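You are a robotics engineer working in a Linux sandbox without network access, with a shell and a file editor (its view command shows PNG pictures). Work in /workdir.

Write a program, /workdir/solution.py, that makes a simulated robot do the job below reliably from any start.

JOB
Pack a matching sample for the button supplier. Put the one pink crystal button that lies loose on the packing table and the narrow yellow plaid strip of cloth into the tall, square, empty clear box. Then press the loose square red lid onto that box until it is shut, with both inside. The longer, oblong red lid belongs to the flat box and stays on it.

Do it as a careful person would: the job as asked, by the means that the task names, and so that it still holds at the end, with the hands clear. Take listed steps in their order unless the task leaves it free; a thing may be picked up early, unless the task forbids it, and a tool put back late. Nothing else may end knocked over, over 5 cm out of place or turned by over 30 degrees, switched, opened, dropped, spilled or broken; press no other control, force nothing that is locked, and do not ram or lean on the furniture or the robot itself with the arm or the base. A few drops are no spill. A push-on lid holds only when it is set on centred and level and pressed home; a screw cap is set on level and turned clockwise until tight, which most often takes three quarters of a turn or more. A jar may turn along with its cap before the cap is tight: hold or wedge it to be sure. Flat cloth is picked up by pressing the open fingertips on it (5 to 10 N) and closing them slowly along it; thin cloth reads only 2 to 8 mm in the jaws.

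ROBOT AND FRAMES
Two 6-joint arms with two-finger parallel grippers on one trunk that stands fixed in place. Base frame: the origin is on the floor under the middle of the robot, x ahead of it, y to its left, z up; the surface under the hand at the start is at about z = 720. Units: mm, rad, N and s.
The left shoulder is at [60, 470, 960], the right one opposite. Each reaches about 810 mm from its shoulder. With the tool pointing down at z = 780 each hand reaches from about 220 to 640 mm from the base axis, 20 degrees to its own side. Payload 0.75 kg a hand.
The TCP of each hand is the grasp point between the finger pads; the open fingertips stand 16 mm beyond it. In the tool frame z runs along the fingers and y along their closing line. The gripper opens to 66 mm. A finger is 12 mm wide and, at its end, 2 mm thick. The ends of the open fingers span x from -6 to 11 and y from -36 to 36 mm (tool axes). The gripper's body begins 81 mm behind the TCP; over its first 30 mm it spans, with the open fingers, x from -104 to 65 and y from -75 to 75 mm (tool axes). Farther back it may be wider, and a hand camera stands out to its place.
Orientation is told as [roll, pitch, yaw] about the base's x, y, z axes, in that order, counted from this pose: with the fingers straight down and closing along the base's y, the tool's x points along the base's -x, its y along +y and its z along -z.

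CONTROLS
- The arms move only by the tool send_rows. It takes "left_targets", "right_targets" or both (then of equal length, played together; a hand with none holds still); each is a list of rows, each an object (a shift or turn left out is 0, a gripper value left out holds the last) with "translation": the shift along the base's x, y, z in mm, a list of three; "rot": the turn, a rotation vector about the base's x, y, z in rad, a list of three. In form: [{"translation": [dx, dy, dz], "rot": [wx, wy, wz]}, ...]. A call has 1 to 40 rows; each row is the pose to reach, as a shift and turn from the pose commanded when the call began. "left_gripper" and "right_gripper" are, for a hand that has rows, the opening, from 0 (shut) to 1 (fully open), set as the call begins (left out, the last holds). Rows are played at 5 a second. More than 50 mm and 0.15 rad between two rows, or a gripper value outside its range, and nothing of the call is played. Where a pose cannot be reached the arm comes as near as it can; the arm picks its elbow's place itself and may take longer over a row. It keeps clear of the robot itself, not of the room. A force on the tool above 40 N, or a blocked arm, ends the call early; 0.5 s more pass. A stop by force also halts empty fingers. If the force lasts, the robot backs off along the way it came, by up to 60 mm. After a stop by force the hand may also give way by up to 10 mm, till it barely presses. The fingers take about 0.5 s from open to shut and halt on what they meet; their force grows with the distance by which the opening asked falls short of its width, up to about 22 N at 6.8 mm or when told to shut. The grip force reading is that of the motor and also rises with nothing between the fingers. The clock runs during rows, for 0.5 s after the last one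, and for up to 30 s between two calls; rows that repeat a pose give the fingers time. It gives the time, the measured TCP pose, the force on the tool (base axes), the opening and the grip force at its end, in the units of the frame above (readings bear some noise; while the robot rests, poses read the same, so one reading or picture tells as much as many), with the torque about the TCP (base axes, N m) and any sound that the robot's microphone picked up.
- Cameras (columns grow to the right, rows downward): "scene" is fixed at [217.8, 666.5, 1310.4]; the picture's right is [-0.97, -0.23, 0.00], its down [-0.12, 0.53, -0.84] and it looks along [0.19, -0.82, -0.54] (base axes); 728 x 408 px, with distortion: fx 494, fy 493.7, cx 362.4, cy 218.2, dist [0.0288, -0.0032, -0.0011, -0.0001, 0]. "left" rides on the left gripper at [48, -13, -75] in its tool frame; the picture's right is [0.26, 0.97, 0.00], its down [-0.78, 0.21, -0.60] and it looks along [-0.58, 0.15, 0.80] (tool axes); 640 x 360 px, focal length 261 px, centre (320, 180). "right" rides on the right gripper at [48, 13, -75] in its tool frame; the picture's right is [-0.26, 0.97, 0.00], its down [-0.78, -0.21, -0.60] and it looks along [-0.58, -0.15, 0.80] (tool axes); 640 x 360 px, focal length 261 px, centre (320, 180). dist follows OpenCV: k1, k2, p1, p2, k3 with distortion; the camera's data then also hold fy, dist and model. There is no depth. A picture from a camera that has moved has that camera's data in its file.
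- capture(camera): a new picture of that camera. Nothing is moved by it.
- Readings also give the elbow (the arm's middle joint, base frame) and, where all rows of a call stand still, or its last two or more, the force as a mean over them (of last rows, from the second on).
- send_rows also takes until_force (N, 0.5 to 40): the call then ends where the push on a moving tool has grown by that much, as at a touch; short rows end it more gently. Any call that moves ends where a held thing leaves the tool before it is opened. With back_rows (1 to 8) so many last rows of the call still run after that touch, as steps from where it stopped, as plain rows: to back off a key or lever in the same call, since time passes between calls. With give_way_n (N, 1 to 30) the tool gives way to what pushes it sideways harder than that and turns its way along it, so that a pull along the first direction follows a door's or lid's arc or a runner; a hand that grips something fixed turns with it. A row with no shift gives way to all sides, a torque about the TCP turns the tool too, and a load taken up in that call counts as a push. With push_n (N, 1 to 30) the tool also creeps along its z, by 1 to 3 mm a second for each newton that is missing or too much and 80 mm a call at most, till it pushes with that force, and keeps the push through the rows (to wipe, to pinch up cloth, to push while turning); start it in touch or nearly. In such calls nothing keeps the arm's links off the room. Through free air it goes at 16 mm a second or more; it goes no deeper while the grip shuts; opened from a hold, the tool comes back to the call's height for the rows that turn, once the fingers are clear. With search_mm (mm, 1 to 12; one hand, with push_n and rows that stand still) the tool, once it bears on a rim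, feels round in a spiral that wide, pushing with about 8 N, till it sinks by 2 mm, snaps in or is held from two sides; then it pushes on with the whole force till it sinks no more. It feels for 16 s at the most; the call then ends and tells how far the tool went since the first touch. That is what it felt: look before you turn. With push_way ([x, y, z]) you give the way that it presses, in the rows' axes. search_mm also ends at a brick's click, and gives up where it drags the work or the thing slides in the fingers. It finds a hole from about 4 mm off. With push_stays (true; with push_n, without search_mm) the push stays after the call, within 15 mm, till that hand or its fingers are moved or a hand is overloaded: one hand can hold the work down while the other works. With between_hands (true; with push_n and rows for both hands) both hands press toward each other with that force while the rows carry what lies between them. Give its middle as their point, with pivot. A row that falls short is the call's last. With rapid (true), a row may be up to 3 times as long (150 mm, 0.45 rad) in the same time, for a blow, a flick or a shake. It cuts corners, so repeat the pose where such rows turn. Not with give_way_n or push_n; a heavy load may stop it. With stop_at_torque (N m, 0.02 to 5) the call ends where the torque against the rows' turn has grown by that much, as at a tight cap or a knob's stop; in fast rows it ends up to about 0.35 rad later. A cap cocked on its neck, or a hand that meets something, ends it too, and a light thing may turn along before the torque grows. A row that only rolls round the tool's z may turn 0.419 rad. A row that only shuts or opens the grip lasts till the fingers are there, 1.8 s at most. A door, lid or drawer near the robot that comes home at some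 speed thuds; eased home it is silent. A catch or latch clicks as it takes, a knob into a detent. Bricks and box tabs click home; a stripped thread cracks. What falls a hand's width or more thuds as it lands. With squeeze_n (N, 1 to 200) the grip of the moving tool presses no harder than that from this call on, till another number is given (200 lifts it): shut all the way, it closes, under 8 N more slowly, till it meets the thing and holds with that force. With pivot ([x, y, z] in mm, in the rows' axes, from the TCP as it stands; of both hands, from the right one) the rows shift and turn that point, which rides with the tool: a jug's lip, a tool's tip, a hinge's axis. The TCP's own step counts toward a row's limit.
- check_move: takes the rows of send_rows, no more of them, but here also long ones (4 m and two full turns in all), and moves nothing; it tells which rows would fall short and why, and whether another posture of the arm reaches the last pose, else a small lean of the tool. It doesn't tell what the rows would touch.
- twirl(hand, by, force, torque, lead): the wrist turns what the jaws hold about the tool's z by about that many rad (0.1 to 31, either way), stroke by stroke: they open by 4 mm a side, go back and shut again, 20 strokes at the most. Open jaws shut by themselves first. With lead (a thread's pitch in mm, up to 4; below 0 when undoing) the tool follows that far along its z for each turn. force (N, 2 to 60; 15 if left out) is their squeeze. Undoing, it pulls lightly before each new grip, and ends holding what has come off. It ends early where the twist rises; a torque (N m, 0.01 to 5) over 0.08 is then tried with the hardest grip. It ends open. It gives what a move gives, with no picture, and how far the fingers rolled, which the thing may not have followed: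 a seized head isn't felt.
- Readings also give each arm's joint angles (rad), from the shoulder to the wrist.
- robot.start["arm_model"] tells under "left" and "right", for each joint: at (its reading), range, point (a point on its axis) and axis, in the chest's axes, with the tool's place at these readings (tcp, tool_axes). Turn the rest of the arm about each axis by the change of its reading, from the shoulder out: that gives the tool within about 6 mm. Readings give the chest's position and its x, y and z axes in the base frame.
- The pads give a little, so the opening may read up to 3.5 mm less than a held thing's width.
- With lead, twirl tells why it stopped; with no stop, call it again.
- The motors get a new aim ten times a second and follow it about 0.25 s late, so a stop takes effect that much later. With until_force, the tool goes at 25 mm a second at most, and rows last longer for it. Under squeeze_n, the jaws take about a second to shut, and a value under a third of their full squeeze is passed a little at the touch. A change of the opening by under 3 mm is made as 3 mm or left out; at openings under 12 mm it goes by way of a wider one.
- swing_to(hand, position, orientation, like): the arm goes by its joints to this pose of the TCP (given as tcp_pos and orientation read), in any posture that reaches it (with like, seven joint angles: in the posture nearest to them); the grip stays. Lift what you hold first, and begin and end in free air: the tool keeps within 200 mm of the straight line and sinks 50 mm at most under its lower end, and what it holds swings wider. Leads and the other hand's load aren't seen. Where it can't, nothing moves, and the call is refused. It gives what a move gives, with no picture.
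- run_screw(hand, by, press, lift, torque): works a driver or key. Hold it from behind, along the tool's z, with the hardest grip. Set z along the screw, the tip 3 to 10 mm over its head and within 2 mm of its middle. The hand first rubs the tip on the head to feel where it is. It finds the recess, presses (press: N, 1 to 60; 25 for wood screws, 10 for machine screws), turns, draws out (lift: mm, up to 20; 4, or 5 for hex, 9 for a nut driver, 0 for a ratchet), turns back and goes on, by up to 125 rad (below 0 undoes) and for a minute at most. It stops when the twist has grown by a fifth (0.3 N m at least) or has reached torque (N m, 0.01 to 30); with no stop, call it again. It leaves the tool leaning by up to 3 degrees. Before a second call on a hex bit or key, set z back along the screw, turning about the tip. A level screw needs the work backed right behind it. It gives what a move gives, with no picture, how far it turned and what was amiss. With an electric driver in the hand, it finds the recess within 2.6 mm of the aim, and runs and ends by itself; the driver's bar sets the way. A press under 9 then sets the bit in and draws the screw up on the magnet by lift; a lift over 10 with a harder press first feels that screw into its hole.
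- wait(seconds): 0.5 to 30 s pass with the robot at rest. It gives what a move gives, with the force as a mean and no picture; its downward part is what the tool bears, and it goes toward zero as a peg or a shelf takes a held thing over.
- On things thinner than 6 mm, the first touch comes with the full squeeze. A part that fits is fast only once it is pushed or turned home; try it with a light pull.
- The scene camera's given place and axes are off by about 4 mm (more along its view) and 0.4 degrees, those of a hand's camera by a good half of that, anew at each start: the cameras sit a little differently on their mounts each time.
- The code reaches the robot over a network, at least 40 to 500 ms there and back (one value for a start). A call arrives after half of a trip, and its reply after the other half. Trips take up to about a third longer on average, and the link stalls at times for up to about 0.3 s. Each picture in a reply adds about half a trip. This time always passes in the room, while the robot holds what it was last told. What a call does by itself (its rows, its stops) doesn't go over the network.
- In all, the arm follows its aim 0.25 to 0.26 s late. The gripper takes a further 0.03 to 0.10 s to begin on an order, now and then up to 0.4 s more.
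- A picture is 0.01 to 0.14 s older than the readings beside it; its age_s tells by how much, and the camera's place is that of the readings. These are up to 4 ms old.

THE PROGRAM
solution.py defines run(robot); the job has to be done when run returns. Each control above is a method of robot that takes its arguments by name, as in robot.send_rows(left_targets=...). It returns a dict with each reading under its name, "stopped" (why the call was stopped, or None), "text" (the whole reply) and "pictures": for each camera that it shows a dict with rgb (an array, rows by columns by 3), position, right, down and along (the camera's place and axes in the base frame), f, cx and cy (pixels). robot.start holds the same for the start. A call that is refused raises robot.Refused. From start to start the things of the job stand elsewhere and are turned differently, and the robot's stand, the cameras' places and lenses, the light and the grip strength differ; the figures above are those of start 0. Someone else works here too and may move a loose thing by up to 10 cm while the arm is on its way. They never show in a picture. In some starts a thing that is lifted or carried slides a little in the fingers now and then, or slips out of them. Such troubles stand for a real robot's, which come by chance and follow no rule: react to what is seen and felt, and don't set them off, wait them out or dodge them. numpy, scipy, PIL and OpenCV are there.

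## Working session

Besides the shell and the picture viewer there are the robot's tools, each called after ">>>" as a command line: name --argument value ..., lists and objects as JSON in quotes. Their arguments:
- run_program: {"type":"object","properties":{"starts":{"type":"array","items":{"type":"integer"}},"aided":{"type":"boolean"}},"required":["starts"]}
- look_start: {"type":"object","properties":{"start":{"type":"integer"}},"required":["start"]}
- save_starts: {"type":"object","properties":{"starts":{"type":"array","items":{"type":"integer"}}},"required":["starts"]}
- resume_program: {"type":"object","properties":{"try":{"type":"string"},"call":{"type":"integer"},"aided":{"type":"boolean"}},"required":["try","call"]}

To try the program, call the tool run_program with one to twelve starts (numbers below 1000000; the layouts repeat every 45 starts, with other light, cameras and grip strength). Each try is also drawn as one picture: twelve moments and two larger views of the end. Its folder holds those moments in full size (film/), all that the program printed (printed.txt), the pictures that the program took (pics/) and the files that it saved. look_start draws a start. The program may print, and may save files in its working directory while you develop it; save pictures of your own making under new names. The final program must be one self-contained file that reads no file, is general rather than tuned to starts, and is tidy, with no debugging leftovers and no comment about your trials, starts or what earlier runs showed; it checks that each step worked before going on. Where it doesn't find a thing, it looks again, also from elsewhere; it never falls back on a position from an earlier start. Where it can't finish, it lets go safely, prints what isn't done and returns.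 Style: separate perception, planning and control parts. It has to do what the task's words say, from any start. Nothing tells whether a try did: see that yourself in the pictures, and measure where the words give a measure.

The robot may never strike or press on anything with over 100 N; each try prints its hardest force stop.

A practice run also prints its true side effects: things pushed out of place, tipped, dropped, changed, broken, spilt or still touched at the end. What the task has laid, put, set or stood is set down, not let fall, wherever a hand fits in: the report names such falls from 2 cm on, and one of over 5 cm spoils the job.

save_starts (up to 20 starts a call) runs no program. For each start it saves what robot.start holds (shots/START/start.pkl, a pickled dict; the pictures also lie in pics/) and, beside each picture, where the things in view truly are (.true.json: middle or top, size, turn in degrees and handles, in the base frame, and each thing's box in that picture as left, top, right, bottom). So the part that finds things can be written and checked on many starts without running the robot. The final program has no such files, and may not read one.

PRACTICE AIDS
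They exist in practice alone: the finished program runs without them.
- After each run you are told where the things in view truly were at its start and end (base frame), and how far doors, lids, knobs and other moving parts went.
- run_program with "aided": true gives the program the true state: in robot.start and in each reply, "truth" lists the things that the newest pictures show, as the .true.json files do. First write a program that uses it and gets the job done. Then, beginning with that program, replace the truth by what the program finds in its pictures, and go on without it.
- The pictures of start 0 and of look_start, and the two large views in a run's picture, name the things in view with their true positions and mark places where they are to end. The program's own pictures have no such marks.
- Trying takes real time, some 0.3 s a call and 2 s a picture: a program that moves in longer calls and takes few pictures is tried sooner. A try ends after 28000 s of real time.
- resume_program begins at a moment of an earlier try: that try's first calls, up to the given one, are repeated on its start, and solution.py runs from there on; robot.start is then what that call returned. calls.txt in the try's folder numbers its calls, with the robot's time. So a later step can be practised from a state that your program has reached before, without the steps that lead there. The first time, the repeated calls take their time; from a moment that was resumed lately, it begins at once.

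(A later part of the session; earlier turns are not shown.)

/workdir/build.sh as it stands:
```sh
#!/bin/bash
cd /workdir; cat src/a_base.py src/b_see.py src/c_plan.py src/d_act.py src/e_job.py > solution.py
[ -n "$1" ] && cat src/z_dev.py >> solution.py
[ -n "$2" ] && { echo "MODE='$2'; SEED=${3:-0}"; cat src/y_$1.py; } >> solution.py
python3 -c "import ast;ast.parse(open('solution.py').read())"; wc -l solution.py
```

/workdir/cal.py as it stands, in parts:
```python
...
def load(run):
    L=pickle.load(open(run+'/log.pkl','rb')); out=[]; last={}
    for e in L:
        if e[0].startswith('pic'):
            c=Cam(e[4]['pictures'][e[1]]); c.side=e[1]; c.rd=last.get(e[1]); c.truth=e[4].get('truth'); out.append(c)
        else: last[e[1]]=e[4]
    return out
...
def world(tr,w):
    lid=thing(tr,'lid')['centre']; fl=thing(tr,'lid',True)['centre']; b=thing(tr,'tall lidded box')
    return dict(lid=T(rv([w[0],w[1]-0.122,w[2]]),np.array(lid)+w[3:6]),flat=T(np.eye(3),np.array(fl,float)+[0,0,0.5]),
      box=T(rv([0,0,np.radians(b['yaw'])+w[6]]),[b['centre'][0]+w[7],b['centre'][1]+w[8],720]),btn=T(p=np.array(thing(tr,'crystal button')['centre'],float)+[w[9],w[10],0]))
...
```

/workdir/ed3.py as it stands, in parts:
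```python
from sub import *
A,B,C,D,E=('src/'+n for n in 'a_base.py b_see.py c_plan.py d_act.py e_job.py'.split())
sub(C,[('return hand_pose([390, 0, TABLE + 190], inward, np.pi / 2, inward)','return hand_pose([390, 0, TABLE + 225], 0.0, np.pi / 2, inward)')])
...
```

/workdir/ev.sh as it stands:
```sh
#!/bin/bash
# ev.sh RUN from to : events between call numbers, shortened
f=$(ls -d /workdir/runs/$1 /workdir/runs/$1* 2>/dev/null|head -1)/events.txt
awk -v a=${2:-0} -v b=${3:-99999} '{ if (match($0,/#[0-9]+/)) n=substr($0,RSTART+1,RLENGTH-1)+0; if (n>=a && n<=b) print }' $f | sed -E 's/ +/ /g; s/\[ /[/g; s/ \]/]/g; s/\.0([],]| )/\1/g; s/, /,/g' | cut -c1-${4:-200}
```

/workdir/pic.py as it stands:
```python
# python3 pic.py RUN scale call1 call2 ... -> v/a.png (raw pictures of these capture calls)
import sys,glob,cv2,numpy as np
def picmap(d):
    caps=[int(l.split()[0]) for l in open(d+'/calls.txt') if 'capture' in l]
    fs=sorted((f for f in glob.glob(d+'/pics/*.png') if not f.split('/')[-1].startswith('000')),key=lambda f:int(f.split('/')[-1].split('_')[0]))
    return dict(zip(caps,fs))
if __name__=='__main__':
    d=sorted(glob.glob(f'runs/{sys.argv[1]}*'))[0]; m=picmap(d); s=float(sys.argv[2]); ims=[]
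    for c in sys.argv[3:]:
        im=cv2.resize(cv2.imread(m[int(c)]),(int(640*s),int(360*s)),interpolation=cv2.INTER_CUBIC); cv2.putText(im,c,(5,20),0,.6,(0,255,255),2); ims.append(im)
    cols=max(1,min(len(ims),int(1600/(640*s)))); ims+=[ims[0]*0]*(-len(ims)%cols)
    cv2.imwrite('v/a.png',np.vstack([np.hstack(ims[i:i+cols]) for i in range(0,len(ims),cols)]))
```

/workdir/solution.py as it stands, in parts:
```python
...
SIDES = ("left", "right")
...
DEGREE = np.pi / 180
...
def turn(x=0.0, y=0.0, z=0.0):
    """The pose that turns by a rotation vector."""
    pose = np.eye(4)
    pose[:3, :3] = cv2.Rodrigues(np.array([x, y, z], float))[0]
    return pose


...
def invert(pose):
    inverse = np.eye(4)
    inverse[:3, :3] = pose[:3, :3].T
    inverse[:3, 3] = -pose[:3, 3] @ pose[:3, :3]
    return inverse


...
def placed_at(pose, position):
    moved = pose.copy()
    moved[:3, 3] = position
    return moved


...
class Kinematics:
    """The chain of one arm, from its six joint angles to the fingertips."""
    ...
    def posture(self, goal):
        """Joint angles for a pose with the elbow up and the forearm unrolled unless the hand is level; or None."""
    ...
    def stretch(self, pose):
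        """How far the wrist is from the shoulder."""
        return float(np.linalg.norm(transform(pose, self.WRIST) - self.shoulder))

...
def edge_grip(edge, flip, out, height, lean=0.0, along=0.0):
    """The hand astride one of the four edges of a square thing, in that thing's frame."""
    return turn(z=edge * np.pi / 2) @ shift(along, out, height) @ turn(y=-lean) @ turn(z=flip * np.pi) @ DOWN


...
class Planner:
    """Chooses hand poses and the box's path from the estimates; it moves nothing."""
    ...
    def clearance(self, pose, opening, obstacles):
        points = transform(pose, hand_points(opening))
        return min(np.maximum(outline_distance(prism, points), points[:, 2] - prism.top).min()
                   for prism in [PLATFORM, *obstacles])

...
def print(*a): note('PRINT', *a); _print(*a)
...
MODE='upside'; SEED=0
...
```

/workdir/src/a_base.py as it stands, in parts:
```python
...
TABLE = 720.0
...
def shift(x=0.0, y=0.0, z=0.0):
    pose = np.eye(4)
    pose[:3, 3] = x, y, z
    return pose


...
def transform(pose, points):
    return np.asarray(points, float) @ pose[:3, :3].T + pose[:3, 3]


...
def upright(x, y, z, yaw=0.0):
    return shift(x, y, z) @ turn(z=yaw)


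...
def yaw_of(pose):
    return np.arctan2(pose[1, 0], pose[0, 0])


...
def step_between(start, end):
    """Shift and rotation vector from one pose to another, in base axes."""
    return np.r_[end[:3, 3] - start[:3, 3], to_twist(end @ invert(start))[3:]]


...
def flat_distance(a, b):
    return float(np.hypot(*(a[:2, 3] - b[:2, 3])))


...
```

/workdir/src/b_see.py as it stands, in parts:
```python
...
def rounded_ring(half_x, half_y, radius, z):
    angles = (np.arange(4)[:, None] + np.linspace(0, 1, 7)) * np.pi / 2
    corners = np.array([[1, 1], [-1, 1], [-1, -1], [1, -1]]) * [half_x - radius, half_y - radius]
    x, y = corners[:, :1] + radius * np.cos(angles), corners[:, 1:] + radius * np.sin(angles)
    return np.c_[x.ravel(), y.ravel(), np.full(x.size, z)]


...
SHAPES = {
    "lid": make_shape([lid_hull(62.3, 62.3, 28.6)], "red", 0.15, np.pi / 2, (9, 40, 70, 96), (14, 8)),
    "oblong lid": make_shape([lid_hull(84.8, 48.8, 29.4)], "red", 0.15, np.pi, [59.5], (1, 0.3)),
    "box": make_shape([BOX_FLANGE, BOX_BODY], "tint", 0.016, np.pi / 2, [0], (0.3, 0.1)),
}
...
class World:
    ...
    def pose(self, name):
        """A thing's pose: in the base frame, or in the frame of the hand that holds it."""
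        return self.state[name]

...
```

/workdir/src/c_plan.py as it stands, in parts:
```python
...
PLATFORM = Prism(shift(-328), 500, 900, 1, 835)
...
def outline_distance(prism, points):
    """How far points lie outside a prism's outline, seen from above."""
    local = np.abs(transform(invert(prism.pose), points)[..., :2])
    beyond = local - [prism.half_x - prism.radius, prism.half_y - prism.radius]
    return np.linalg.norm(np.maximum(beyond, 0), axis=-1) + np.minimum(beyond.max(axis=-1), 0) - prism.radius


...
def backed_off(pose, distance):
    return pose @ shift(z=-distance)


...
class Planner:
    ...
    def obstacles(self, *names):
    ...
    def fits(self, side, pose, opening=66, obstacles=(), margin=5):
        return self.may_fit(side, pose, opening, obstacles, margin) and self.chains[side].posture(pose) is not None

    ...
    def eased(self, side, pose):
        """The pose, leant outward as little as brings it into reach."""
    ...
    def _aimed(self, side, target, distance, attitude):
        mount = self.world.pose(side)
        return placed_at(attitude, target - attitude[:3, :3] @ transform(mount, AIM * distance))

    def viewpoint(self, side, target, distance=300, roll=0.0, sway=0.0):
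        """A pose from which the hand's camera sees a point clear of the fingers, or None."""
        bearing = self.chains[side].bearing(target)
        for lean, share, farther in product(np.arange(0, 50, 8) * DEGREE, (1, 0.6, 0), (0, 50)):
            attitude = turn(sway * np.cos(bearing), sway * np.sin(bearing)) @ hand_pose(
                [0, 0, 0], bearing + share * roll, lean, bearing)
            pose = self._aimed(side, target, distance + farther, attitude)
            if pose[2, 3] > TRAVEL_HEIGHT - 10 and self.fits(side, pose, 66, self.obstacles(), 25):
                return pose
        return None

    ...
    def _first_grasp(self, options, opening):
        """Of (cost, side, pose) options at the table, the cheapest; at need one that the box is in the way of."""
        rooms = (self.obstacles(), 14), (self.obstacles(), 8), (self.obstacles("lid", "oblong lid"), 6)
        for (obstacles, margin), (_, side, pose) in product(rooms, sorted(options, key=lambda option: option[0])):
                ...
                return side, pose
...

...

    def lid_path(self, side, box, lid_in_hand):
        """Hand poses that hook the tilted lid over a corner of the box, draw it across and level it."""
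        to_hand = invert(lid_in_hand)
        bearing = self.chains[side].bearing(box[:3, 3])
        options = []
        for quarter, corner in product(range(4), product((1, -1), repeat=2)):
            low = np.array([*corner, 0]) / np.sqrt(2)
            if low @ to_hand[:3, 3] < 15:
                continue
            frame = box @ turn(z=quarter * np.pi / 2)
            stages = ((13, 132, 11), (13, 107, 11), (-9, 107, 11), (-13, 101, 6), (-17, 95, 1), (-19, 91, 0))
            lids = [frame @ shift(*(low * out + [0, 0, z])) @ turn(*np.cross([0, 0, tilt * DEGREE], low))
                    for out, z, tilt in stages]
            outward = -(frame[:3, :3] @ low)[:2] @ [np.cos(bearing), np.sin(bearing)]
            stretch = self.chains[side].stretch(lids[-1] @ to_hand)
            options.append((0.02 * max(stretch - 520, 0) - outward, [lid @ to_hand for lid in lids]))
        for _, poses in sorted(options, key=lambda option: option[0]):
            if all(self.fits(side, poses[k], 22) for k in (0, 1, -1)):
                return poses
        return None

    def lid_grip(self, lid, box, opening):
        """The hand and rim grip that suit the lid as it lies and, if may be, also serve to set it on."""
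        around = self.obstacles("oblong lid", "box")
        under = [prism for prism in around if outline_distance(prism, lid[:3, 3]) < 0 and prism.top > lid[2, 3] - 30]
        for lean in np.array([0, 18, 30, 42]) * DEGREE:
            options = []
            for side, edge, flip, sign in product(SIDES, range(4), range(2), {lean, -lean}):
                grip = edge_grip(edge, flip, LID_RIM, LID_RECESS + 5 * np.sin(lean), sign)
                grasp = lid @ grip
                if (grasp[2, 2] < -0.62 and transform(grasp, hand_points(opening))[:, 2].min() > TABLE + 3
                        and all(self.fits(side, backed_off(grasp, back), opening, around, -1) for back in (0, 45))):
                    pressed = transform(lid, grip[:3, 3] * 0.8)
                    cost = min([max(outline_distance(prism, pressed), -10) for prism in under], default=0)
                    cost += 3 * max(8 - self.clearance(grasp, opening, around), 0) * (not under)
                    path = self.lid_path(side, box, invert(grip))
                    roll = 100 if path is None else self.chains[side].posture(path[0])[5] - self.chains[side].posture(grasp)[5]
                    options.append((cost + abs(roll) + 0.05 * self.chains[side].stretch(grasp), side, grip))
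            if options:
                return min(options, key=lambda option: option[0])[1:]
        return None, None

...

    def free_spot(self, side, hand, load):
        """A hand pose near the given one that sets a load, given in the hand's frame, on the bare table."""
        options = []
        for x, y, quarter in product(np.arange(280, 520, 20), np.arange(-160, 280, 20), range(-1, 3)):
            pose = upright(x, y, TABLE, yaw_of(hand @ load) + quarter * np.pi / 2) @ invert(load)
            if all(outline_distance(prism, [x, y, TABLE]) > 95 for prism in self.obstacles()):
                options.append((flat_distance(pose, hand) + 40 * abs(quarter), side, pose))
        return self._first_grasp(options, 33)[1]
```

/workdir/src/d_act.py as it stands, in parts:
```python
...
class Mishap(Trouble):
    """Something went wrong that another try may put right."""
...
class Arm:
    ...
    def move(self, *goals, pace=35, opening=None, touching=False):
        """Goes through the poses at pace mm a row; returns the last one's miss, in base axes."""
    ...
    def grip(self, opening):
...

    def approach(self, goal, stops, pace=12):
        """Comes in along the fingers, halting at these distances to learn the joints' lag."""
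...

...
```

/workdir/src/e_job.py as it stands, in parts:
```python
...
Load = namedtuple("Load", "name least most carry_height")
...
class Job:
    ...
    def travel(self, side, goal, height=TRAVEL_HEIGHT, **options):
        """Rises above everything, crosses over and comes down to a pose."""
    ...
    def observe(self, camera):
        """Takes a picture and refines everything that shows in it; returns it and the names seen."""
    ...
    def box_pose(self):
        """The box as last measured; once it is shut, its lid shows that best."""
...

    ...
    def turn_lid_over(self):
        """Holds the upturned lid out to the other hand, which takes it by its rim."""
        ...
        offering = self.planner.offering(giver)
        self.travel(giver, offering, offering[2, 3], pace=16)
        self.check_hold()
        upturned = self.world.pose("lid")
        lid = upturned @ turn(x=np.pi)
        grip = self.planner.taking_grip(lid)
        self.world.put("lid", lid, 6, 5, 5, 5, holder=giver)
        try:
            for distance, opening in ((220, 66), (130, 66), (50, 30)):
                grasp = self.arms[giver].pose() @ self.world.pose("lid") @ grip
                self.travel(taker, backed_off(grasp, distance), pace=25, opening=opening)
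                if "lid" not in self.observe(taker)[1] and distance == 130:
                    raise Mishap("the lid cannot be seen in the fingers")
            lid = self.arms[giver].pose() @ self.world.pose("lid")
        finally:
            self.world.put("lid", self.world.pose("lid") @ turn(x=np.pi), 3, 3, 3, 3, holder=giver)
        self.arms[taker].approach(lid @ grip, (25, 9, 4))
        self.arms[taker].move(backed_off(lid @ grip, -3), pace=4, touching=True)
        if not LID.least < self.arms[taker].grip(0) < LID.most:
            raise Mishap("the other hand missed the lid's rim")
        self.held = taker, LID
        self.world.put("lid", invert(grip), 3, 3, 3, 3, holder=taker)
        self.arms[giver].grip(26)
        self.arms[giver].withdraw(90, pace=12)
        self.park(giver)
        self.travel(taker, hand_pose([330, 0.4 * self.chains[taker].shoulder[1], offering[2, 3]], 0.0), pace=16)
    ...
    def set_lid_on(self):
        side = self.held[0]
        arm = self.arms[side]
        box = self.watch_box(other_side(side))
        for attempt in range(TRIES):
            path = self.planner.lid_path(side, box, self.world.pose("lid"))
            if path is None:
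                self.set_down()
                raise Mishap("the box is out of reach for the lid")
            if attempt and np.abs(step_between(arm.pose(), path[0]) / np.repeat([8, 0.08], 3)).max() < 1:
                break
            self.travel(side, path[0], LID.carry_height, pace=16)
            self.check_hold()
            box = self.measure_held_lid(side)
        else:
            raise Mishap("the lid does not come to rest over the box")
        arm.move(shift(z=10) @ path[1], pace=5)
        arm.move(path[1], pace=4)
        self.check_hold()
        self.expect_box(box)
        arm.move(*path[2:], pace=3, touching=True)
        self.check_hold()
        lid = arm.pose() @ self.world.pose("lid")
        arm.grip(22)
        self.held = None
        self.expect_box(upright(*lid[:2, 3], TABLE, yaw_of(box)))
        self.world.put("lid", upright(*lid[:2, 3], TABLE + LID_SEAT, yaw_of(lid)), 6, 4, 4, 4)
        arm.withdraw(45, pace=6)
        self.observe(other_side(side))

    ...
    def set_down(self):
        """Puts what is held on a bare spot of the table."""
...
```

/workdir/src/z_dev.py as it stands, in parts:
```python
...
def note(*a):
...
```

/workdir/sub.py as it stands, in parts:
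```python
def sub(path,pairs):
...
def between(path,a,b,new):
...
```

```bash
cd /workdir; ./ev.sh 026_start13 36 200 210
```

```text
 see #36 left lid:1.00/0.80/1 obl:0.95/0.95/2 box:1.00/0.44/0 box[442.3 90.2 720.] y15 t0 T[440,90,766] y15 t0 lid[398.4 -130.9 790.6] y-0 t6.9 T[397,-130,791] y-90 t7
 sight button left [287.8 89. 722.6] [287,88,723]
 mv #37 l [357.3 262.5 908.5] miss [0.8 0.2 -1.8] op 66 F [-10.4,6,-0.4] str 403 
 see #38 left lid:- obl:- box:0.98/0.44/0 box[442.2 89.9 720.] y15 t0 T[440,90,766] y15 t0
 sight strip left [424. 244.9 721.] [426,247,721]
== close_box #38 t=61.6
 mv #39 l [290. 400. 1000.] miss [-0.6 0.7 8.1] op 66 F [9.4,-3.8,0.5] str 355 
 mv #40 r [345.8 -162.5 984.7] miss [-4.3 2.7 -10.5] op 66 F [-10.3,-13.6,-5.7] str 489 
 see #41 right lid:1.00/1.00/0 obl:1.00/1.00/0 box:0.95/0.48/0 box[442.2 90. 720.] y15 t0 T[440,90,766] y15 t0 lid[398.4 -131. 790.7] y-0 t6.9 T[397,-130,791] y-90 t7
== pick_lid #41 t=66.2
== position_box #41 t=66.2 right
== slide_box #41 t=66.2
 mv #42 r [290. -400. 1000.] miss [1.9 -3.5 6.8] op 66 F [13.2,5.7,3.3] str 355 
 mv #43 l [387.6 120.7 958.7] miss [-3.9 -0.8 -19.1] op 66 F [-12.5,14.4,-3.7] str 530 
 see #44 left lid:- obl:1.00/0.76/0 box:1.00/1.00/1 box[442.1 89.9 720.] y15 t0 T[440,90,766] y15 t0
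 mv #45 l [428.2 143.2 845.] miss [-1.6 0.4 -1.1] op 33 F [2.1,-1.4,4.9] str 506 
 see #46 left lid:- obl:- box:1.00/0.33/1 box[442.1 89.9 720.] y15 t0 T[440,90,766] y15 t0
 mv #47 l [428.2 143.1 828.] miss [-0.5 0.2 -1.8] op 33 F [-4.3,3.2,4.6] str 503 
 mv #48 l [428.2 143.1 809.] miss [2. -1.2 2.8] op 33 F [2,-3.1,5.2] str 500 
 mv #49 l [428.2 143.1 800.] miss [-0.1 0.6 -0.4] op 33 F [1.1,-1.1,5.1] str 499 
 grip l 0 -> 7.0
 mv #51 l [331.2 58.2 802.] miss [-0.2 -0.9 1.5] op 6.6 F [-7.1,15,2.5] str 498 touch
 mv #52 l [331.2 58.2 797.5] miss [-0.1 -1.9 3.9] op 6.7 F [1.9,-1,8] str 498 touch
 grip l 28 -> 27.7
 mv #54 l [330. 57.7 841.] miss [-1.8 -0.6 0.] op 27.7 F [0.2,0.5,-8.5] str 504 
 mv #55 l [299.7 45.5 958.7] miss [-0.2 -1.4 2.2] op 65.7 F [1.6,-3.4,-6.4] str 538 
 see #56 left lid:0.99/0.97/0 obl:1.00/1.00/0 box:0.93/0.85/1 box[343.3 6.5 720.] y15 t0 T[342,6,766] y16 t0 lid[398.4 -131.7 790.8] y-0 t6.9 T[397,-130,791] y-90 t7
 mv #57 l [290. 400. 1000.] miss [-0.8 3.3 9.] op 65.7 F [11,-4.4,2] str 355 
 mv #58 r [345.8 -163. 984.7] miss [-3.9 2.2 -12.3] op 66 F [-11.1,-13.4,-5.4] str 488 
 see #59 right lid:1.00/1.00/0 obl:1.00/1.00/0 box:0.93/0.60/2 box[343. 5.8 719.9] y15 t0 T[342,6,766] y16 t0 lid[398.1 -131.7 790.9] y-0 t6.8 T[397,-130,791] y-90 t7
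 mv #60 l [278.3 243.2 944.1] miss [-3.2 1.3 -9.] op 65.7 F [0.6,1.5,6.8] str 266 
 see #61 left lid:0.73/0.73/0 obl:0.62/0.58/1 box:0.81/0.60/1 box[342.9 5.5 719.9] y15 t0 T[342,6,766] y16 t0 lid[398.3 -131.9 790.9] y-0 t6.9 T[397,-130,791] y-90 t7
 mv #62 r [446.5 -133.6 851.9] miss [-3.1 -0.9 -1.1] op 33 F [-12.7,-13,1.2] str 505 
 see #63 right lid:0.97/0.24/0 obl:1.00/0.83/1 box:- lid[398.4 -131.7 790.9] y-0 t6.8 T[397,-130,791] y-90 t7
 mv #64 r [449.5 -132.7 827.] miss [-0.2 1.3 1.5] op 33 F [0.1,0.7,5.2] str 503 
 mv #65 r [451.4 -132.3 811.2] miss [0.8 -2.1 -0.3] op 33 F [-2.7,-2.6,4.6] str 503 
 mv #70 r [452.7 -132. 800.2] miss [0.5 2.3 2.3] op 33.1 F [-11.6,-12,6.6] str 502 touch
 mv #71 r [452.9 -132. 798.2] miss [1. 3. 4.4] op 33.1 F [-10.4,-11.1,7.7] str 502 touch
 grip r 0 -> 11.0
 mv #73 r [452.5 -128.8 822.1] miss [-1.2 -0.1 -4.2] op 11 F [-0.6,-0.5,-9.5] str 505 
 mv #74 r [451.3 -128.9 859.6] miss [0.4 2.5 0.3] op 11 F [1.8,0.9,-9.1] str 513 
 mv #75 l [290. 400. 1000.] miss [4.3 -3.7 7.8] op 65.7 F [0.8,1.5,-8] str 355 
no drop pose
== set_lid_on #75 t=121.1
 mv #76 l [278.6 242.9 943.9] miss [-3.8 3.5 -8.9] op 65.7 F [1.7,1.9,7.1] str 266 
 see #77 left lid:0.90/0.71/1 obl:0.80/0.66/0 box:0.87/0.68/1 box[342.9 5.6 719.9] y16 t0 T[342,6,766] y16 t0 lid[398.2 -131.3 851.8] y1 t6.5 T[396,-126,853] y-89 t6
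 mv #78 r [283.8 -25. 848.7] miss [1.6 -1.8 3.2] op 11 F [7.9,16,-3.2] str 466 
 see #79 right lid:0.95/0.15/0 obl:- box:-
 see #80 left lid:0.94/0.72/2 obl:0.76/0.71/0 box:0.90/0.62/0 box[342.6 5.6 720.] y15 t0 T[342,6,766] y16 t0 lid[338. -14.5 858.] y-166 t13.1 T[337,-13,858] y105 t13
 mv #81 r [283.8 -20.4 833.2] miss [-1.5 -1.7 -2.] op 10.9 F [-8.4,-15.3,0.9] str 470 
 mv #82 r [283.8 -20.4 823.2] miss [0.5 1.4 1.5] op 10.9 F [0,2.4,5.7] str 468 
 mv #83 r [299.5 7.4 814.7] miss [0.2 0.3 1.9] op 10.9 F [-10.7,-20.8,4.4] str 540 touch
 grip r 22 -> 21.7
 !! snap None
 mv #85 r [300.4 8.8 861.6] miss [1.1 -0. -4.4] op 21.9 F [-0.7,-0.3,-8.1] str 550 
 see #86 left lid:0.98/0.70/1 obl:1.00/0.93/0 box:0.94/0.40/0 box[353.1 24. 720.] y15 t0 T[354,25,766] y16 t0 lid[354.8 21.8 811.3] y-164 t0.5 T[354,25,813] y106 t0
 mv #87 l [290. 400. 1000.] miss [2.2 -4.4 5.4] op 65.7 F [2.3,1.2,-7.9] str 355 
 mv #88 r [298.3 -43.4 995.4] miss [-0.9 1.2 2.8] op 66 F [7.7,15.6,0.5] str 527 
 see #89 right lid:0.97/0.97/2 obl:0.86/0.62/1 box:0.85/0.16/0 lid[354.5 23.3 811.7] y-164 t0.6 T[354,25,813] y106 t0
== press_lid #89 t=152.9
 mv #90 r [354.5 23.3 857.5] miss [-2.2 1.6 -0.7] op 0 F [-12.5,-21.5,0.2] str 561 
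 mv #91 r [354.5 23.3 827.5] miss [0. -0.3 -0.] op 0 F [2.6,3.8,4.6] str 556 
 mv #92 r [354.5 23.3 857.5] miss [-1.1 -2.5 -4.3] op 0 F [-0.5,-0.7,-10.1] str 561 
== restore_box #92 t=158.5
 mv #93 r [290. -400. 1000.] miss [1.6 -2.7 14.1] op 65.6 F [10.9,5.9,3.2] str 355 
 mv #94 l [307.5 64.9 1002.1] miss [-1.1 -2.2 -14.3] op 65.7 F [-9.3,17.3,-5.9] str 545 
 see #95 left lid:0.97/0.97/1 obl:0.92/0.91/2 box:- lid[353.7 24.1 813.2] y-165 t0.3 T[354,25,813] y106 t0
== slide_box #95 t=164.4
 mv #96 l [306.8 65.7 1003.6] miss [-0.5 -0.9 0.6] op 65.7 F [-0.3,-0.8,-8.3] str 545 
 see #97 left lid:0.97/0.97/0 obl:1.00/0.98/0 box:- lid[353.6 24.3 813.5] y-165 t0.3 T[354,25,813] y106 t0
 mv #98 l [339. 77.3 861.5] miss [-2. 2.2 -1.7] op 32.7 F [1,-2.6,6.1] str 498 
 see #99 left lid:1.00/0.31/1 obl:- box:- lid[353.7 24.2 813.5] y-165 t0.3 T[354,25,813] y106 t0
 mv #100 l [339.1 77.3 844.5] miss [0.4 0.9 -0.8] op 32.7 F [-9.4,12,2.3] str 494 
 mv #101 l [339.1 77.3 825.5] miss [-0.5 -0.2 0.5] op 32.7 F [1.3,-3,4.9] str 491 
 mv #105 l [339.1 77.3 816.5] miss [0.3 0.4 1.8] op 32.5 F [0.3,0.8,7.6] str 489 touch
 mv #106 l [339.1 77.3 814.5] miss [0.8 -0.2 3.3] op 32.2 F [2.5,-3.7,10.4] str 489 touch
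 grip l 0 -> 11.0
 mv #108 l [431.2 143.2 818.5] miss [-1.1 -0.1 -0.2] op 10.9 F [-13.8,10.9,2.1] str 503 touch
 mv #109 l [431.2 143.2 815.7] miss [-1. 0.5 1.6] op 10.9 F [-2.2,1,8.6] str 503 touch
 grip l 28 -> 27.5
 mv #111 l [431.3 143.3 862.8] miss [0.7 0.4 0.4] op 27.9 F [0.7,-1.1,-8.5] str 510 
 mv #112 l [389. 120.8 1001.9] miss [1.6 -0.6 1.6] op 65.9 F [1.1,0,-7.8] str 550 
 see #113 left lid:0.93/0.93/1 obl:1.00/0.36/2 box:- lid[447.3 83.5 812.1] y15 t0.1 T[447,85,813] y105 t0
 mv #114 l [290. 400. 1000.] miss [1.4 2.3 6.6] op 65.9 F [10.9,-4.2,1.7] str 355 
PRINT Done: the box is packed and shut.
cpu 4.982574485
```

View /workdir/runs/026_start13/film.png

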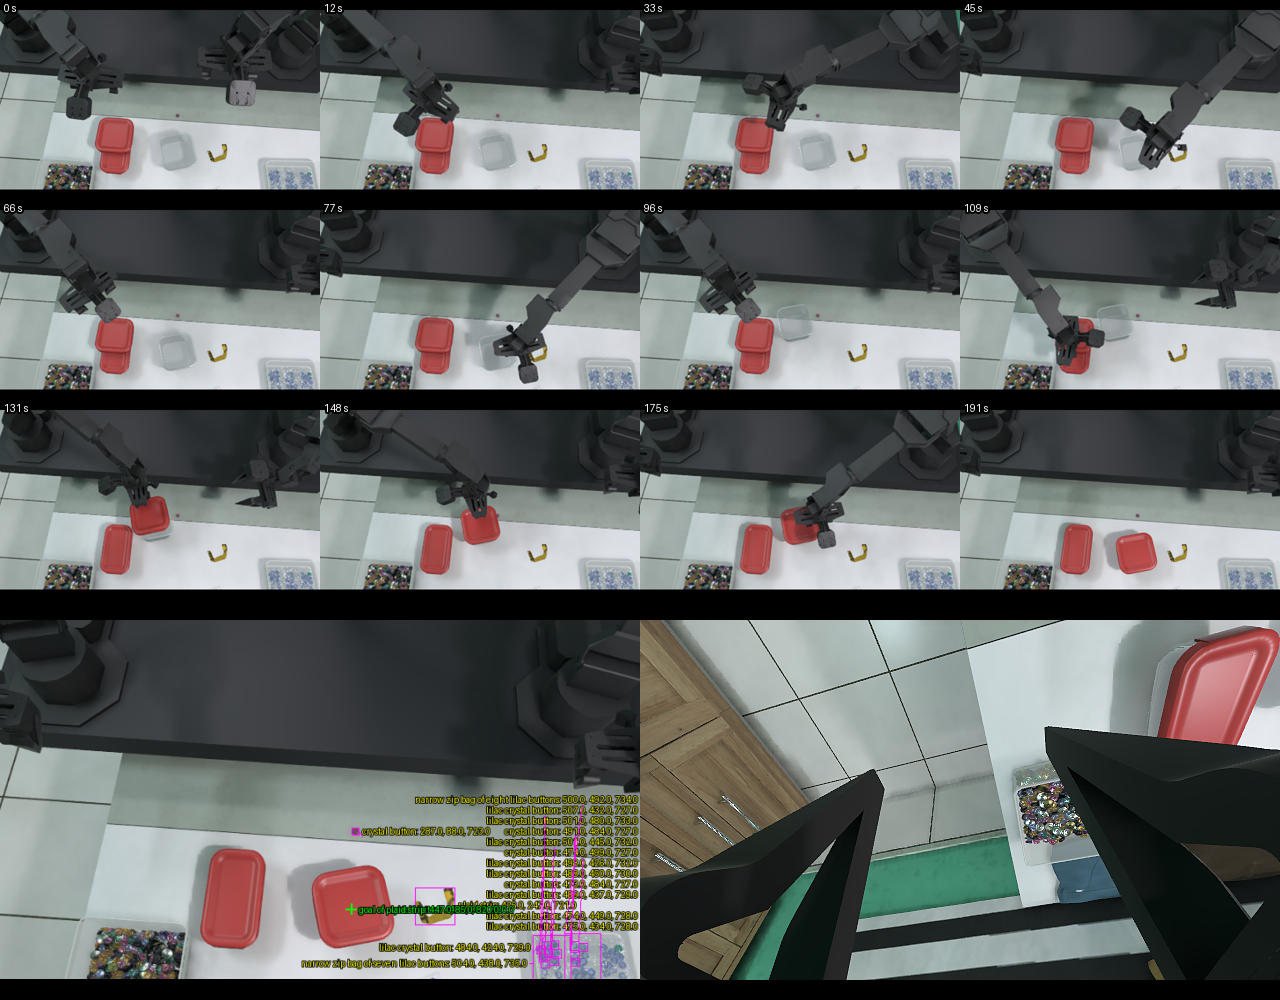

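```bash
cd /workdir; ./build.sh; cat > t21.py <<'EOF'
import pickle
exec(open('solution.py').read())
np.set_printoptions(suppress=True,precision=2,linewidth=200)
L=pickle.load(open('runs/025_start7/log.pkl','rb'))[0][2]
ch={s:Kinematics(L,s) for s in SIDES}; P=Planner(ch,None)
for flip in (0,1):
  inhand=invert(edge_grip(0,flip,55,5))
  for yaw in range(0,360,45):
    hand=turn(z=yaw*DEGREE)@invert(inhand); out=np.r_[hand[:2,3],0]/np.linalg.norm(hand[:2,3])
    for spot in ([350,170,900],[480,60,900]):
        h=placed_at(turn(*np.cross(out,[0,0,105*DEGREE]))@hand,spot); j=ch['right'].posture(h)
        if j is not None: print(flip,yaw,h[:3,2],j,ch['right'].stretch(h),P.clearance(h,30,[]))
EOF
python3 t21.py
```

```text
1751 solution.py
```

```bash
cd /workdir; cat > src/y_drop.py <<'EOF'

# ---- practice only: skip the packing and let the lid fall once, to rehearse the recovery
def _nopack(job, load): job.packed.add(load.name)
Job.pack = _nopack
_pick_lid = Job.pick_lid
def _dropping(job):
    global LID
    _pick_lid(job)
    if getattr(job, 'dropped', False): return
    job.dropped = True
    if MODE == 'upside':
        keep, LID = LID, Load('lid', 1.2, 14.0, TABLE + 135)
        try: job.turn_lid_over(); job.set_down()
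        finally: LID = keep
        raise Mishap('turned over on purpose')
    side = job.held[0]; arm = job.arms[side]; rng = np.random.default_rng(int(abs(job.link.robot.start['left_tcp_pos'][2] * 10 + job.link.robot.start['right_tcp_pos'][0] * 100)) + SEED)
    inhand = job.world.pose('lid'); box = job.box_pose(); here = arm.pose(); centre = (here @ inhand)[:3, 3]
    for _ in range(500):
        share = rng.uniform(0.2, 0.8); spot = centre * (1 - share) + share * box[:3, 3] + rng.normal(0, 35, 3); spot[2] = TABLE + 130; tilt = rng.uniform(5, 60) * DEGREE
        hand = turn(z=rng.uniform(0, 6.28)) @ invert(inhand); out = np.r_[hand[:2, 3], 0] / np.linalg.norm(hand[:2, 3])
        hand = shift(*spot) @ turn(*np.cross(out, [0, 0, tilt])) @ hand
        hand[2, 3] += max(0, TABLE + 100 - transform(hand @ inhand, SHAPES['lid'].hull)[:, 2].min())
        if job.planner.fits(side, hand, 30, job.planner.obstacles('box', 'oblong lid'), 20): break
    else: note('no drop pose'); return
    note('DROP', hand[:3, 3], tilt / DEGREE)
    job.travel(side, job.planner.eased(side, placed_at(here, [*here[:2, 3] - [30, 0], TABLE + 200])), pace=20); job.travel(side, hand, pace=20)
    arm.grip(30); arm.move(job.planner.eased(side, shift(z=30) @ hand))
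    raise Mishap('dropped on purpose')
Job.pick_lid = _dropping
EOF
./build.sh drop upside
```

```text
1839 solution.py
```

>>> run_program --starts '[13]' --aided true

```text
start 13: the program ran to its end; ended at 297 s after 181 calls; force stops 0; side effects: none; picture: runs/027_start13/film.png
truly, at the start (base frame, mm): crystal button middle [287.0, 88.0, 723.0], turned -108.0 degrees; tall lidded box middle [440.0, 90.0, 766.0], turned 15.0 degrees; plaid strip middle [426.0, 247.0, 721.0], its own corners [[383.0, 273.0, 721.0], [416.0, 204.0, 724.0], [451.0, 218.0, 721.0], [445.0, 254.0, 721.0]], 100% lying open; lid middle [397.0, -130.0, 791.0], turned -90.0 degrees; lid middle [440.0, -120.0, 779.0], turned 0.0 degrees; flat button box middle [440.0, -120.0, 750.0], turned 0.0 degrees; square tub middle [590.0, -280.0, 754.0], turned -90.0 degrees
truly, at the end (base frame, mm): crystal button middle [287.0, 88.0, 723.0], turned -108.0 degrees; tall lidded box middle [445.0, 93.0, 766.0], turned 14.0 degrees; plaid strip middle [426.0, 247.0, 721.0], its own corners [[383.0, 273.0, 721.0], [416.0, 204.0, 724.0], [451.0, 218.0, 721.0], [445.0, 254.0, 721.0]], 100% lying open; lilac crystal button middle [475.0, 434.0, 728.0], turned 84.0 degrees; lilac crystal button middle [474.0, 449.0, 728.0], turned 55.0 degrees; lilac crystal button middle [484.0, 424.0, 729.0], turned 42.0 degrees; lilac crystal button middle [489.0, 437.0, 729.0], turned -66.0 degrees; crystal button middle [473.0, 484.0, 727.0], turned -24.0 degrees; lilac crystal button middle [488.0, 450.0, 730.0], turned 84.0 degrees; lilac crystal button middle [498.0, 426.0, 732.0], turned -13.0 degrees; narrow zip bag of seven lilac buttons middle [504.0, 438.0,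 735.0], its own corners [[457.0, 461.0, 730.0], [460.0, 409.0, 729.0], [553.0, 414.0, 738.0], [549.0, 467.0, 739.0]], 100% lying open; crystal button middle [474.0, 499.0, 727.0], turned -37.0 degrees; lilac crystal button middle [501.0, 445.0, 732.0], turned -43.0 degrees; lilac crystal button middle [501.0, 480.0, 733.0], turned -53.0 degrees; crystal button middle [491.0, 484.0, 727.0], turned 5.0 degrees; narrow zip bag of eight lilac buttons middle [500.0, 492.0, 734.0], its own corners [[547.0, 468.0, 728.0], [544.0, 521.0, 729.0], [452.0, 516.0, 738.0], [455.0, 463.0, 737.0]], 100% lying open
Trying again: the lid cannot be seen in the fingers.
Trying again: the lid does not come to rest over the box.
Trying again: the lid does not come to rest over the box.
Trying again: the lid does not come to rest over the box.
Trying again: the lid does not come to rest over the box.
Not done: the lid is not shut; the lid does not come to rest over the box; there is no room to put the lid down.
```

```bash
cd /workdir; ./ev.sh 027_start13 74 104 210; grep -n capture runs/027_start13/calls.txt | awk '$1~/:(7[5-9]|8[0-9]|9[0-5])$/' | tr '\n' ';'; python3 pic.py 027_start13 0.8 78 80
```

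```text
 mv #74 r [454.2 -129.6 821.3] miss [-0.9 1.3 -4.1] op 11 F [3.3,2.2,-8.4] str 505 
 mv #75 r [453.3 -128.3 858.6] miss [-0.2 -1.7 -1.] op 11 F [0.2,-0.8,-9.3] str 514 
== turn_lid_over #75 t=118.7
 mv #76 l [290. 400. 1000.] miss [3.7 -4.1 5.7] op 66 F [0.6,0.2,-8.2] str 355 
 mv #77 r [390. 0. 945.] miss [-5.3 -2.2 -7.9] op 11 F [13.3,9,-10.2] str 421 
 mv #78 l [380.4 226.5 935.] miss [-6.6 -3.2 -8.9] op 66 F [2.4,1.4,4.5] str 328 
 see #79 left lid:0.95/0.26/1 obl:0.88/0.88/3 box:0.82/0.53/3 box[344.5 9.5 720.] y15 t0 T[343,11,766] y15 t0
 mv #80 l [379.7 137.2 938.8] miss [-0.5 -0.4 -2.6] op 66 F [-8.3,5.4,5.3] str 346 
 see #81 left lid:- obl:0.88/0.76/0 box:0.84/0.32/2 box[344.4 9.1 720.] y15 t0 T[343,11,766] y15 t0
PRINT Trying again: the lid cannot be seen in the fingers.
== recover #81 t=134.8
 grip l 66 -> 66.0
 mv #83 l [379.7 176.7 934.4] miss [-0.4 -0.1 3.6] op 66 F [9.8,-3.7,-9.3] str 335 
 mv #84 l [379.3 176.5 938.] miss [0. 0. 0.] op 66 F [9.6,-3.8,-9] str 335 
 mv #85 r [382. -41.4 939.9] miss [-0.1 1.5 1.] op 10.9 F [12,10.2,-10] str 389 
 mv #86 r [381.9 -39.9 940.9] miss [0. 0. 0.] op 10.9 F [11.4,8.4,-10.9] str 391 
== close_box #86 t=142.1
== set_lid_on #86 t=142.1
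 mv #87 l [279.7 246.5 944.1] miss [3.2 2. 8.1] op 66 F [11.2,-3,-0.6] str 266 
 see #88 left lid:0.88/0.53/1 obl:0.82/0.82/1 box:0.92/0.73/2 box[344. 9.1 720.] y15 t0 T[343,11,766] y15 t0 lid[381. -34.6 999.8] y-148 t88.8 T[381,-34,998] y-179 t88
 mv #89 r [282.2 -20.2 848.3] miss [3.1 0.3 3.] op 10.9 F [9.4,19.2,-3.7] str 468 
 see #90 right lid:1.00/0.17/1 obl:- box:-
 see #91 left lid:0.95/0.71/3 obl:0.88/0.84/1 box:0.90/0.62/0 box[343.7 9.1 720.] y15 t0 T[343,11,766] y15 t0 lid[336.7 -8.6 855.1] y-165 t12.3 T[336,-4,855] y107 t12
 mv #92 r [350.5 -54.5 847.3] miss [-1.2 0.3 -0.1] op 10.9 F [-11.1,-12.7,1.7] str 477 
 see #93 right lid:1.00/0.18/1 obl:0.83/0.37/3 box:-
 see #94 left lid:1.00/0.85/0 obl:0.88/0.88/0 box:0.87/0.59/0 box[343.6 9.1 720.] y15 t0 T[343,11,766] y15 t0 lid[333.6 -2.7 852.7] y-73 t13.2 T[332,2,854] y-164 t13
 mv #95 r [285.2 -16.5 848.3] miss [1.2 -1.5 -1.8] op 10.9 F [-4.8,-11.6,0.8] str 476 
 see #96 right lid:1.00/0.15/1 obl:- box:-
 see #97 left lid:0.96/0.70/0 obl:0.97/0.87/0 box:0.90/0.61/0 box[343.6 9. 720.] y15 t0 T[343,11,766] y15 t0 lid[338.9 -5.9 851.9] y-167 t10.2 T[339,-1,852] y106 t10
 mv #98 r [351.4 -54. 846.8] miss [0.4 2.7 2.] op 10.9 F [0.4,2,6] str 478 
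 see #99 right lid:0.97/0.18/1 obl:0.82/0.39/3 box:-
 see #100 left lid:1.00/0.82/1 obl:0.86/0.86/0 box:0.89/0.61/0 box[343.5 9. 720.] y15 t0 T[343,11,766] y15 t0 lid[335.3 -0.4 854.1] y-73 t13.7 T[334,5,855] y-164 t14
 mv #101 r [285.5 -17.2 848.] miss [1.4 -1.9 -0.8] op 10.9 F [-7.4,-17.4,0] str 476 
 see #102 right lid:1.00/0.16/1 obl:- box:-
 see #103 left lid:0.96/0.75/0 obl:0.97/0.91/0 box:0.90/0.61/0 box[343.4 9. 720.] y15 t0 T[343,11,766] y15 t0 lid[340.3 -5.7 852.1] y-166 t10.3 T[340,-1,852] y107 t10
PRINT Trying again: the lid does not come to rest over the box.
== recover #103 t=170.8
== close_box #103 t=170.8
== set_lid_on #103 t=170.8
 mv #104 l [278.9 246.1 943.7] miss [-0. 0.4 -5.] op 66 F [1.7,1.6,6.8] str 265 
79:79 133.0 s capture;81:81 134.9 s capture;88:88 146.3 s capture;90:90 153.0 s capture;91:91 153.3 s capture;93:93 157.2 s capture;94:94 157.4 s capture;Traceback (most recent call last):
  File "/workdir/pic.py", line 10, in <module>
    im=cv2.resize(cv2.imread(m[int(c)]),(int(640*s),int(360*s)),interpolation=cv2.INTER_CUBIC); cv2.putText(im,c,(5,20),0,.6,(0,255,255),2); ims.append(im)
                             ~^^^^^^^^
KeyError: 78
```

View /workdir/v/a.png

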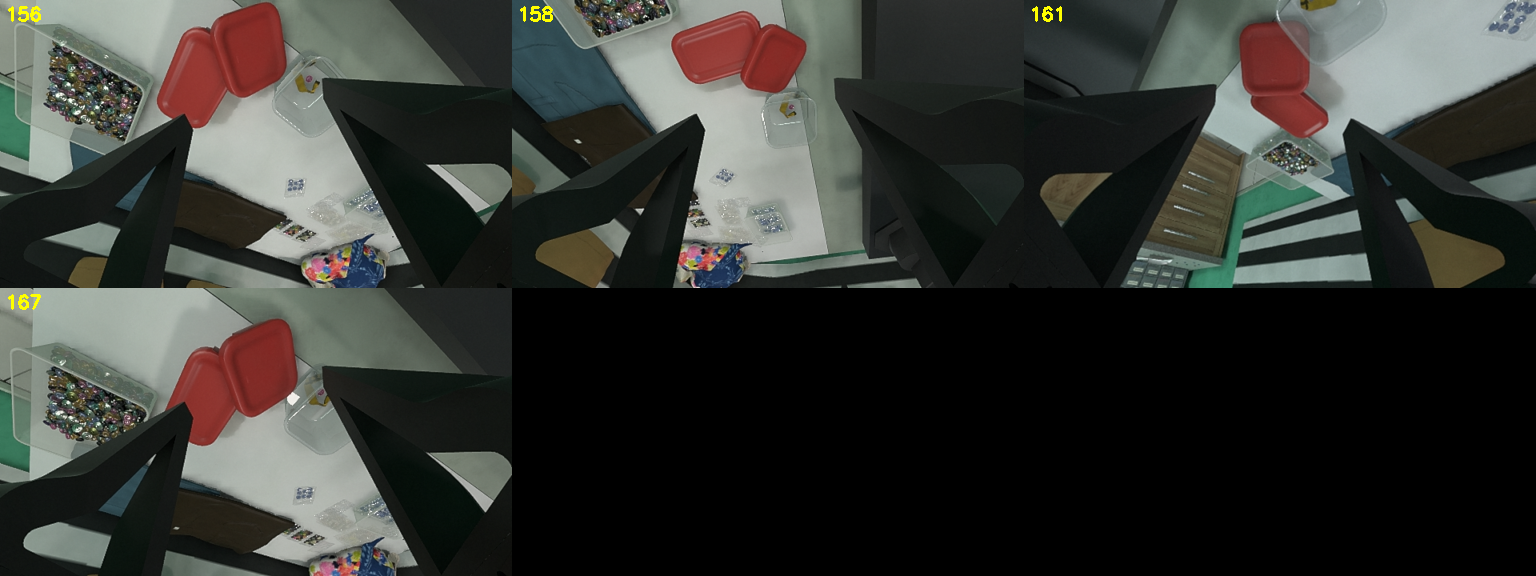

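```bash
cd /workdir; python3 pic.py 027_start13 0.8 79 81 88
```

```text
(no output)
```

View /workdir/v/a.png

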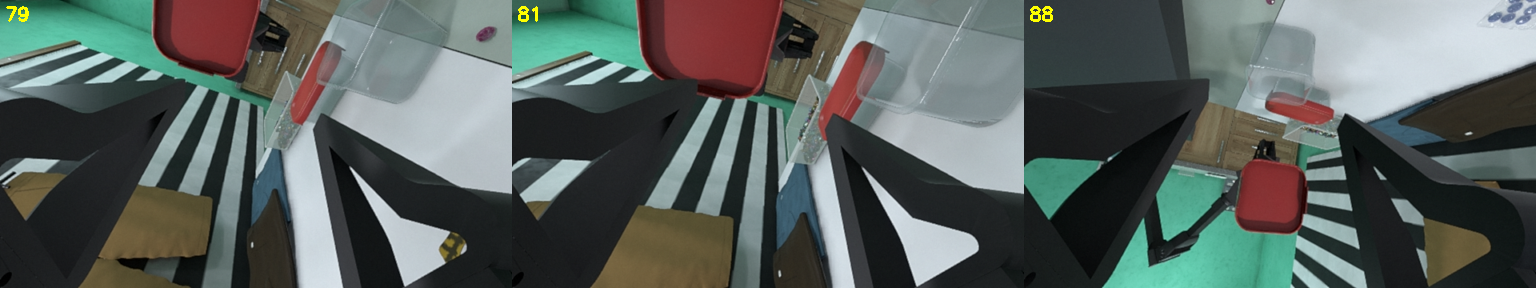

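```bash
cd /workdir; cat > ed4.py <<'EOF'
from sub import *
A,B,C,D,E=('src/'+n for n in 'a_base.py b_see.py c_plan.py d_act.py e_job.py'.split())
s=open(C).read().replace('_aimed(','aimed('); open(C,'w').write(s)
sub(C,[('''    def aimed(self, side, target, distance, attitude):
''','''    def aimed(self, side, target, distance, attitude):
        """The hand, in this attitude, placed so that its camera sees a point clear of the fingers."""
'''),
('''"""A pose from which the hand's camera sees a point clear of the fingers, or None."""''','''"""A reachable pose from which the hand's camera looks down on a point, or None."""'''),
('def lid_path(self, side, box, lid_in_hand):','def lid_path(self, side, box, lid_in_hand, hand):'),
('''            options.append((0.02 * max(stretch - 520, 0) - outward, [lid @ to_hand for lid in lids]))
''','''            swing = np.linalg.norm(step_between(hand, lids[0] @ to_hand)[3:])
            options.append((0.02 * max(stretch - 520, 0) - outward + 0.15 * min(swing, 1), [lid @ to_hand for lid in lids]))
'''),
('self.lid_path(side, box, invert(grip))','self.lid_path(side, box, invert(grip), grasp)')])
between(C,'    def free_spot(',None,
'''    def free_spot(self, side, hand, load):
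        """A hand pose near the given one that sets a load, given in the hand's frame, on the bare table."""
        options, rim = [], rounded_ring(62, 62, 28, 0)
        for x, y, quarter in product(np.arange(250, 520, 15), np.arange(-260, 280, 20), range(-1, 3)):
            spot = upright(x, y, TABLE, yaw_of(hand @ load) + quarter * np.pi / 2)
            room = min(outline_distance(prism, transform(spot, rim)).min() for prism in [PLATFORM, *self.obstacles()])
            if room > 12 and (y > -160 or x < 380):
                pose = spot @ invert(load)
                options.append((flat_distance(pose, hand) + 40 * abs(quarter) - 4 * min(room, 35), side, pose))
        return self._first_grasp(options, 33)[1]


''')
sub(E,[('self.planner.lid_path(side, box, self.world.pose("lid"))','self.planner.lid_path(side, box, self.world.pose("lid"), arm.pose())'),
('''            for distance, opening in ((220, 66), (130, 66), (50, 30)):
                grasp = self.arms[giver].pose() @ self.world.pose("lid") @ grip
                self.travel(taker, backed_off(grasp, distance), pace=25, opening=opening)
                if "lid" not in self.observe(taker)[1] and distance == 130:
                    raise Mishap("the lid cannot be seen in the fingers")
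            lid = self.arms[giver].pose() @ self.world.pose("lid")
''','''            lid, seen = self.arms[giver].pose() @ lid, set()
            for distance in (300, 210):
                self.travel(taker, self.planner.aimed(taker, lid[:3, 3], distance, lid @ grip), pace=25, opening=66)
                seen |= self.observe(taker)[1]
                lid = self.arms[giver].pose() @ self.world.pose("lid")
            if "lid" not in seen:
                raise Mishap("the lid cannot be seen in the fingers")
'''),
('''        self.arms[taker].approach(lid @ grip, (25, 9, 4))
''','''        self.arms[taker].move(backed_off(lid @ grip, 50), pace=20, opening=30)
        self.arms[taker].approach(lid @ grip, (25, 9, 4))
''')])
EOF
python3 ed4.py; ./build.sh drop upside
```

```text
1845 solution.py
```

>>> run_program --starts '[13]' --aided true

```text
start 13: the program ran to its end; ended at 310 s after 173 calls; force stops 0; side effects: lidded tub was pushed out of place; picture: runs/028_start13/film.png
truly, at the start (base frame, mm): crystal button middle [287.0, 88.0, 723.0], turned -108.0 degrees; tall lidded box middle [440.0, 90.0, 766.0], turned 15.0 degrees; plaid strip middle [426.0, 247.0, 721.0], its own corners [[383.0, 273.0, 721.0], [416.0, 204.0, 724.0], [451.0, 218.0, 721.0], [445.0, 254.0, 721.0]], 100% lying open; lid middle [397.0, -130.0, 791.0], turned -90.0 degrees; lid middle [440.0, -120.0, 779.0], turned 0.0 degrees; flat button box middle [440.0, -120.0, 750.0], turned 0.0 degrees; square tub middle [590.0, -280.0, 754.0], turned -90.0 degrees
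truly, at the end (base frame, mm): crystal button middle [287.0, 88.0, 723.0], turned -108.0 degrees; tall lidded box middle [378.0, 45.0, 766.0], turned 4.0 degrees; plaid strip middle [426.0, 247.0, 721.0], its own corners [[383.0, 273.0, 721.0], [416.0, 204.0, 724.0], [451.0, 218.0, 721.0], [445.0, 254.0, 721.0]], 100% lying open; lilac crystal button middle [475.0, 434.0, 728.0], turned 84.0 degrees; lilac crystal button middle [474.0, 449.0, 728.0], turned 55.0 degrees; lilac crystal button middle [484.0, 424.0, 729.0], turned 42.0 degrees; lilac crystal button middle [489.0, 437.0, 729.0], turned -66.0 degrees; crystal button middle [473.0, 484.0, 727.0], turned -24.0 degrees; lilac crystal button middle [488.0, 450.0, 730.0], turned 84.0 degrees; lilac crystal button middle [498.0, 426.0, 732.0], turned -13.0 degrees; narrow zip bag of seven lilac buttons middle [504.0, 438.0, 735.0], its own corners [[457.0, 461.0, 730.0], [460.0, 409.0, 729.0], [553.0, 414.0, 738.0], [549.0, 467.0, 739.0]], 100% lying open; crystal button middle [474.0, 499.0, 727.0], turned -37.0 degrees; lilac crystal button middle [501.0, 445.0, 732.0], turned -43.0 degrees; lilac crystal button middle [501.0, 480.0, 733.0], turned -53.0 degrees; crystal button middle [491.0, 484.0, 727.0], turned 5.0 degrees; lilac crystal button middle [507.0, 432.0, 727.0], turned -59.0 degrees
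Trying again: turned over on purpose.
Done: the box is packed and shut.
```

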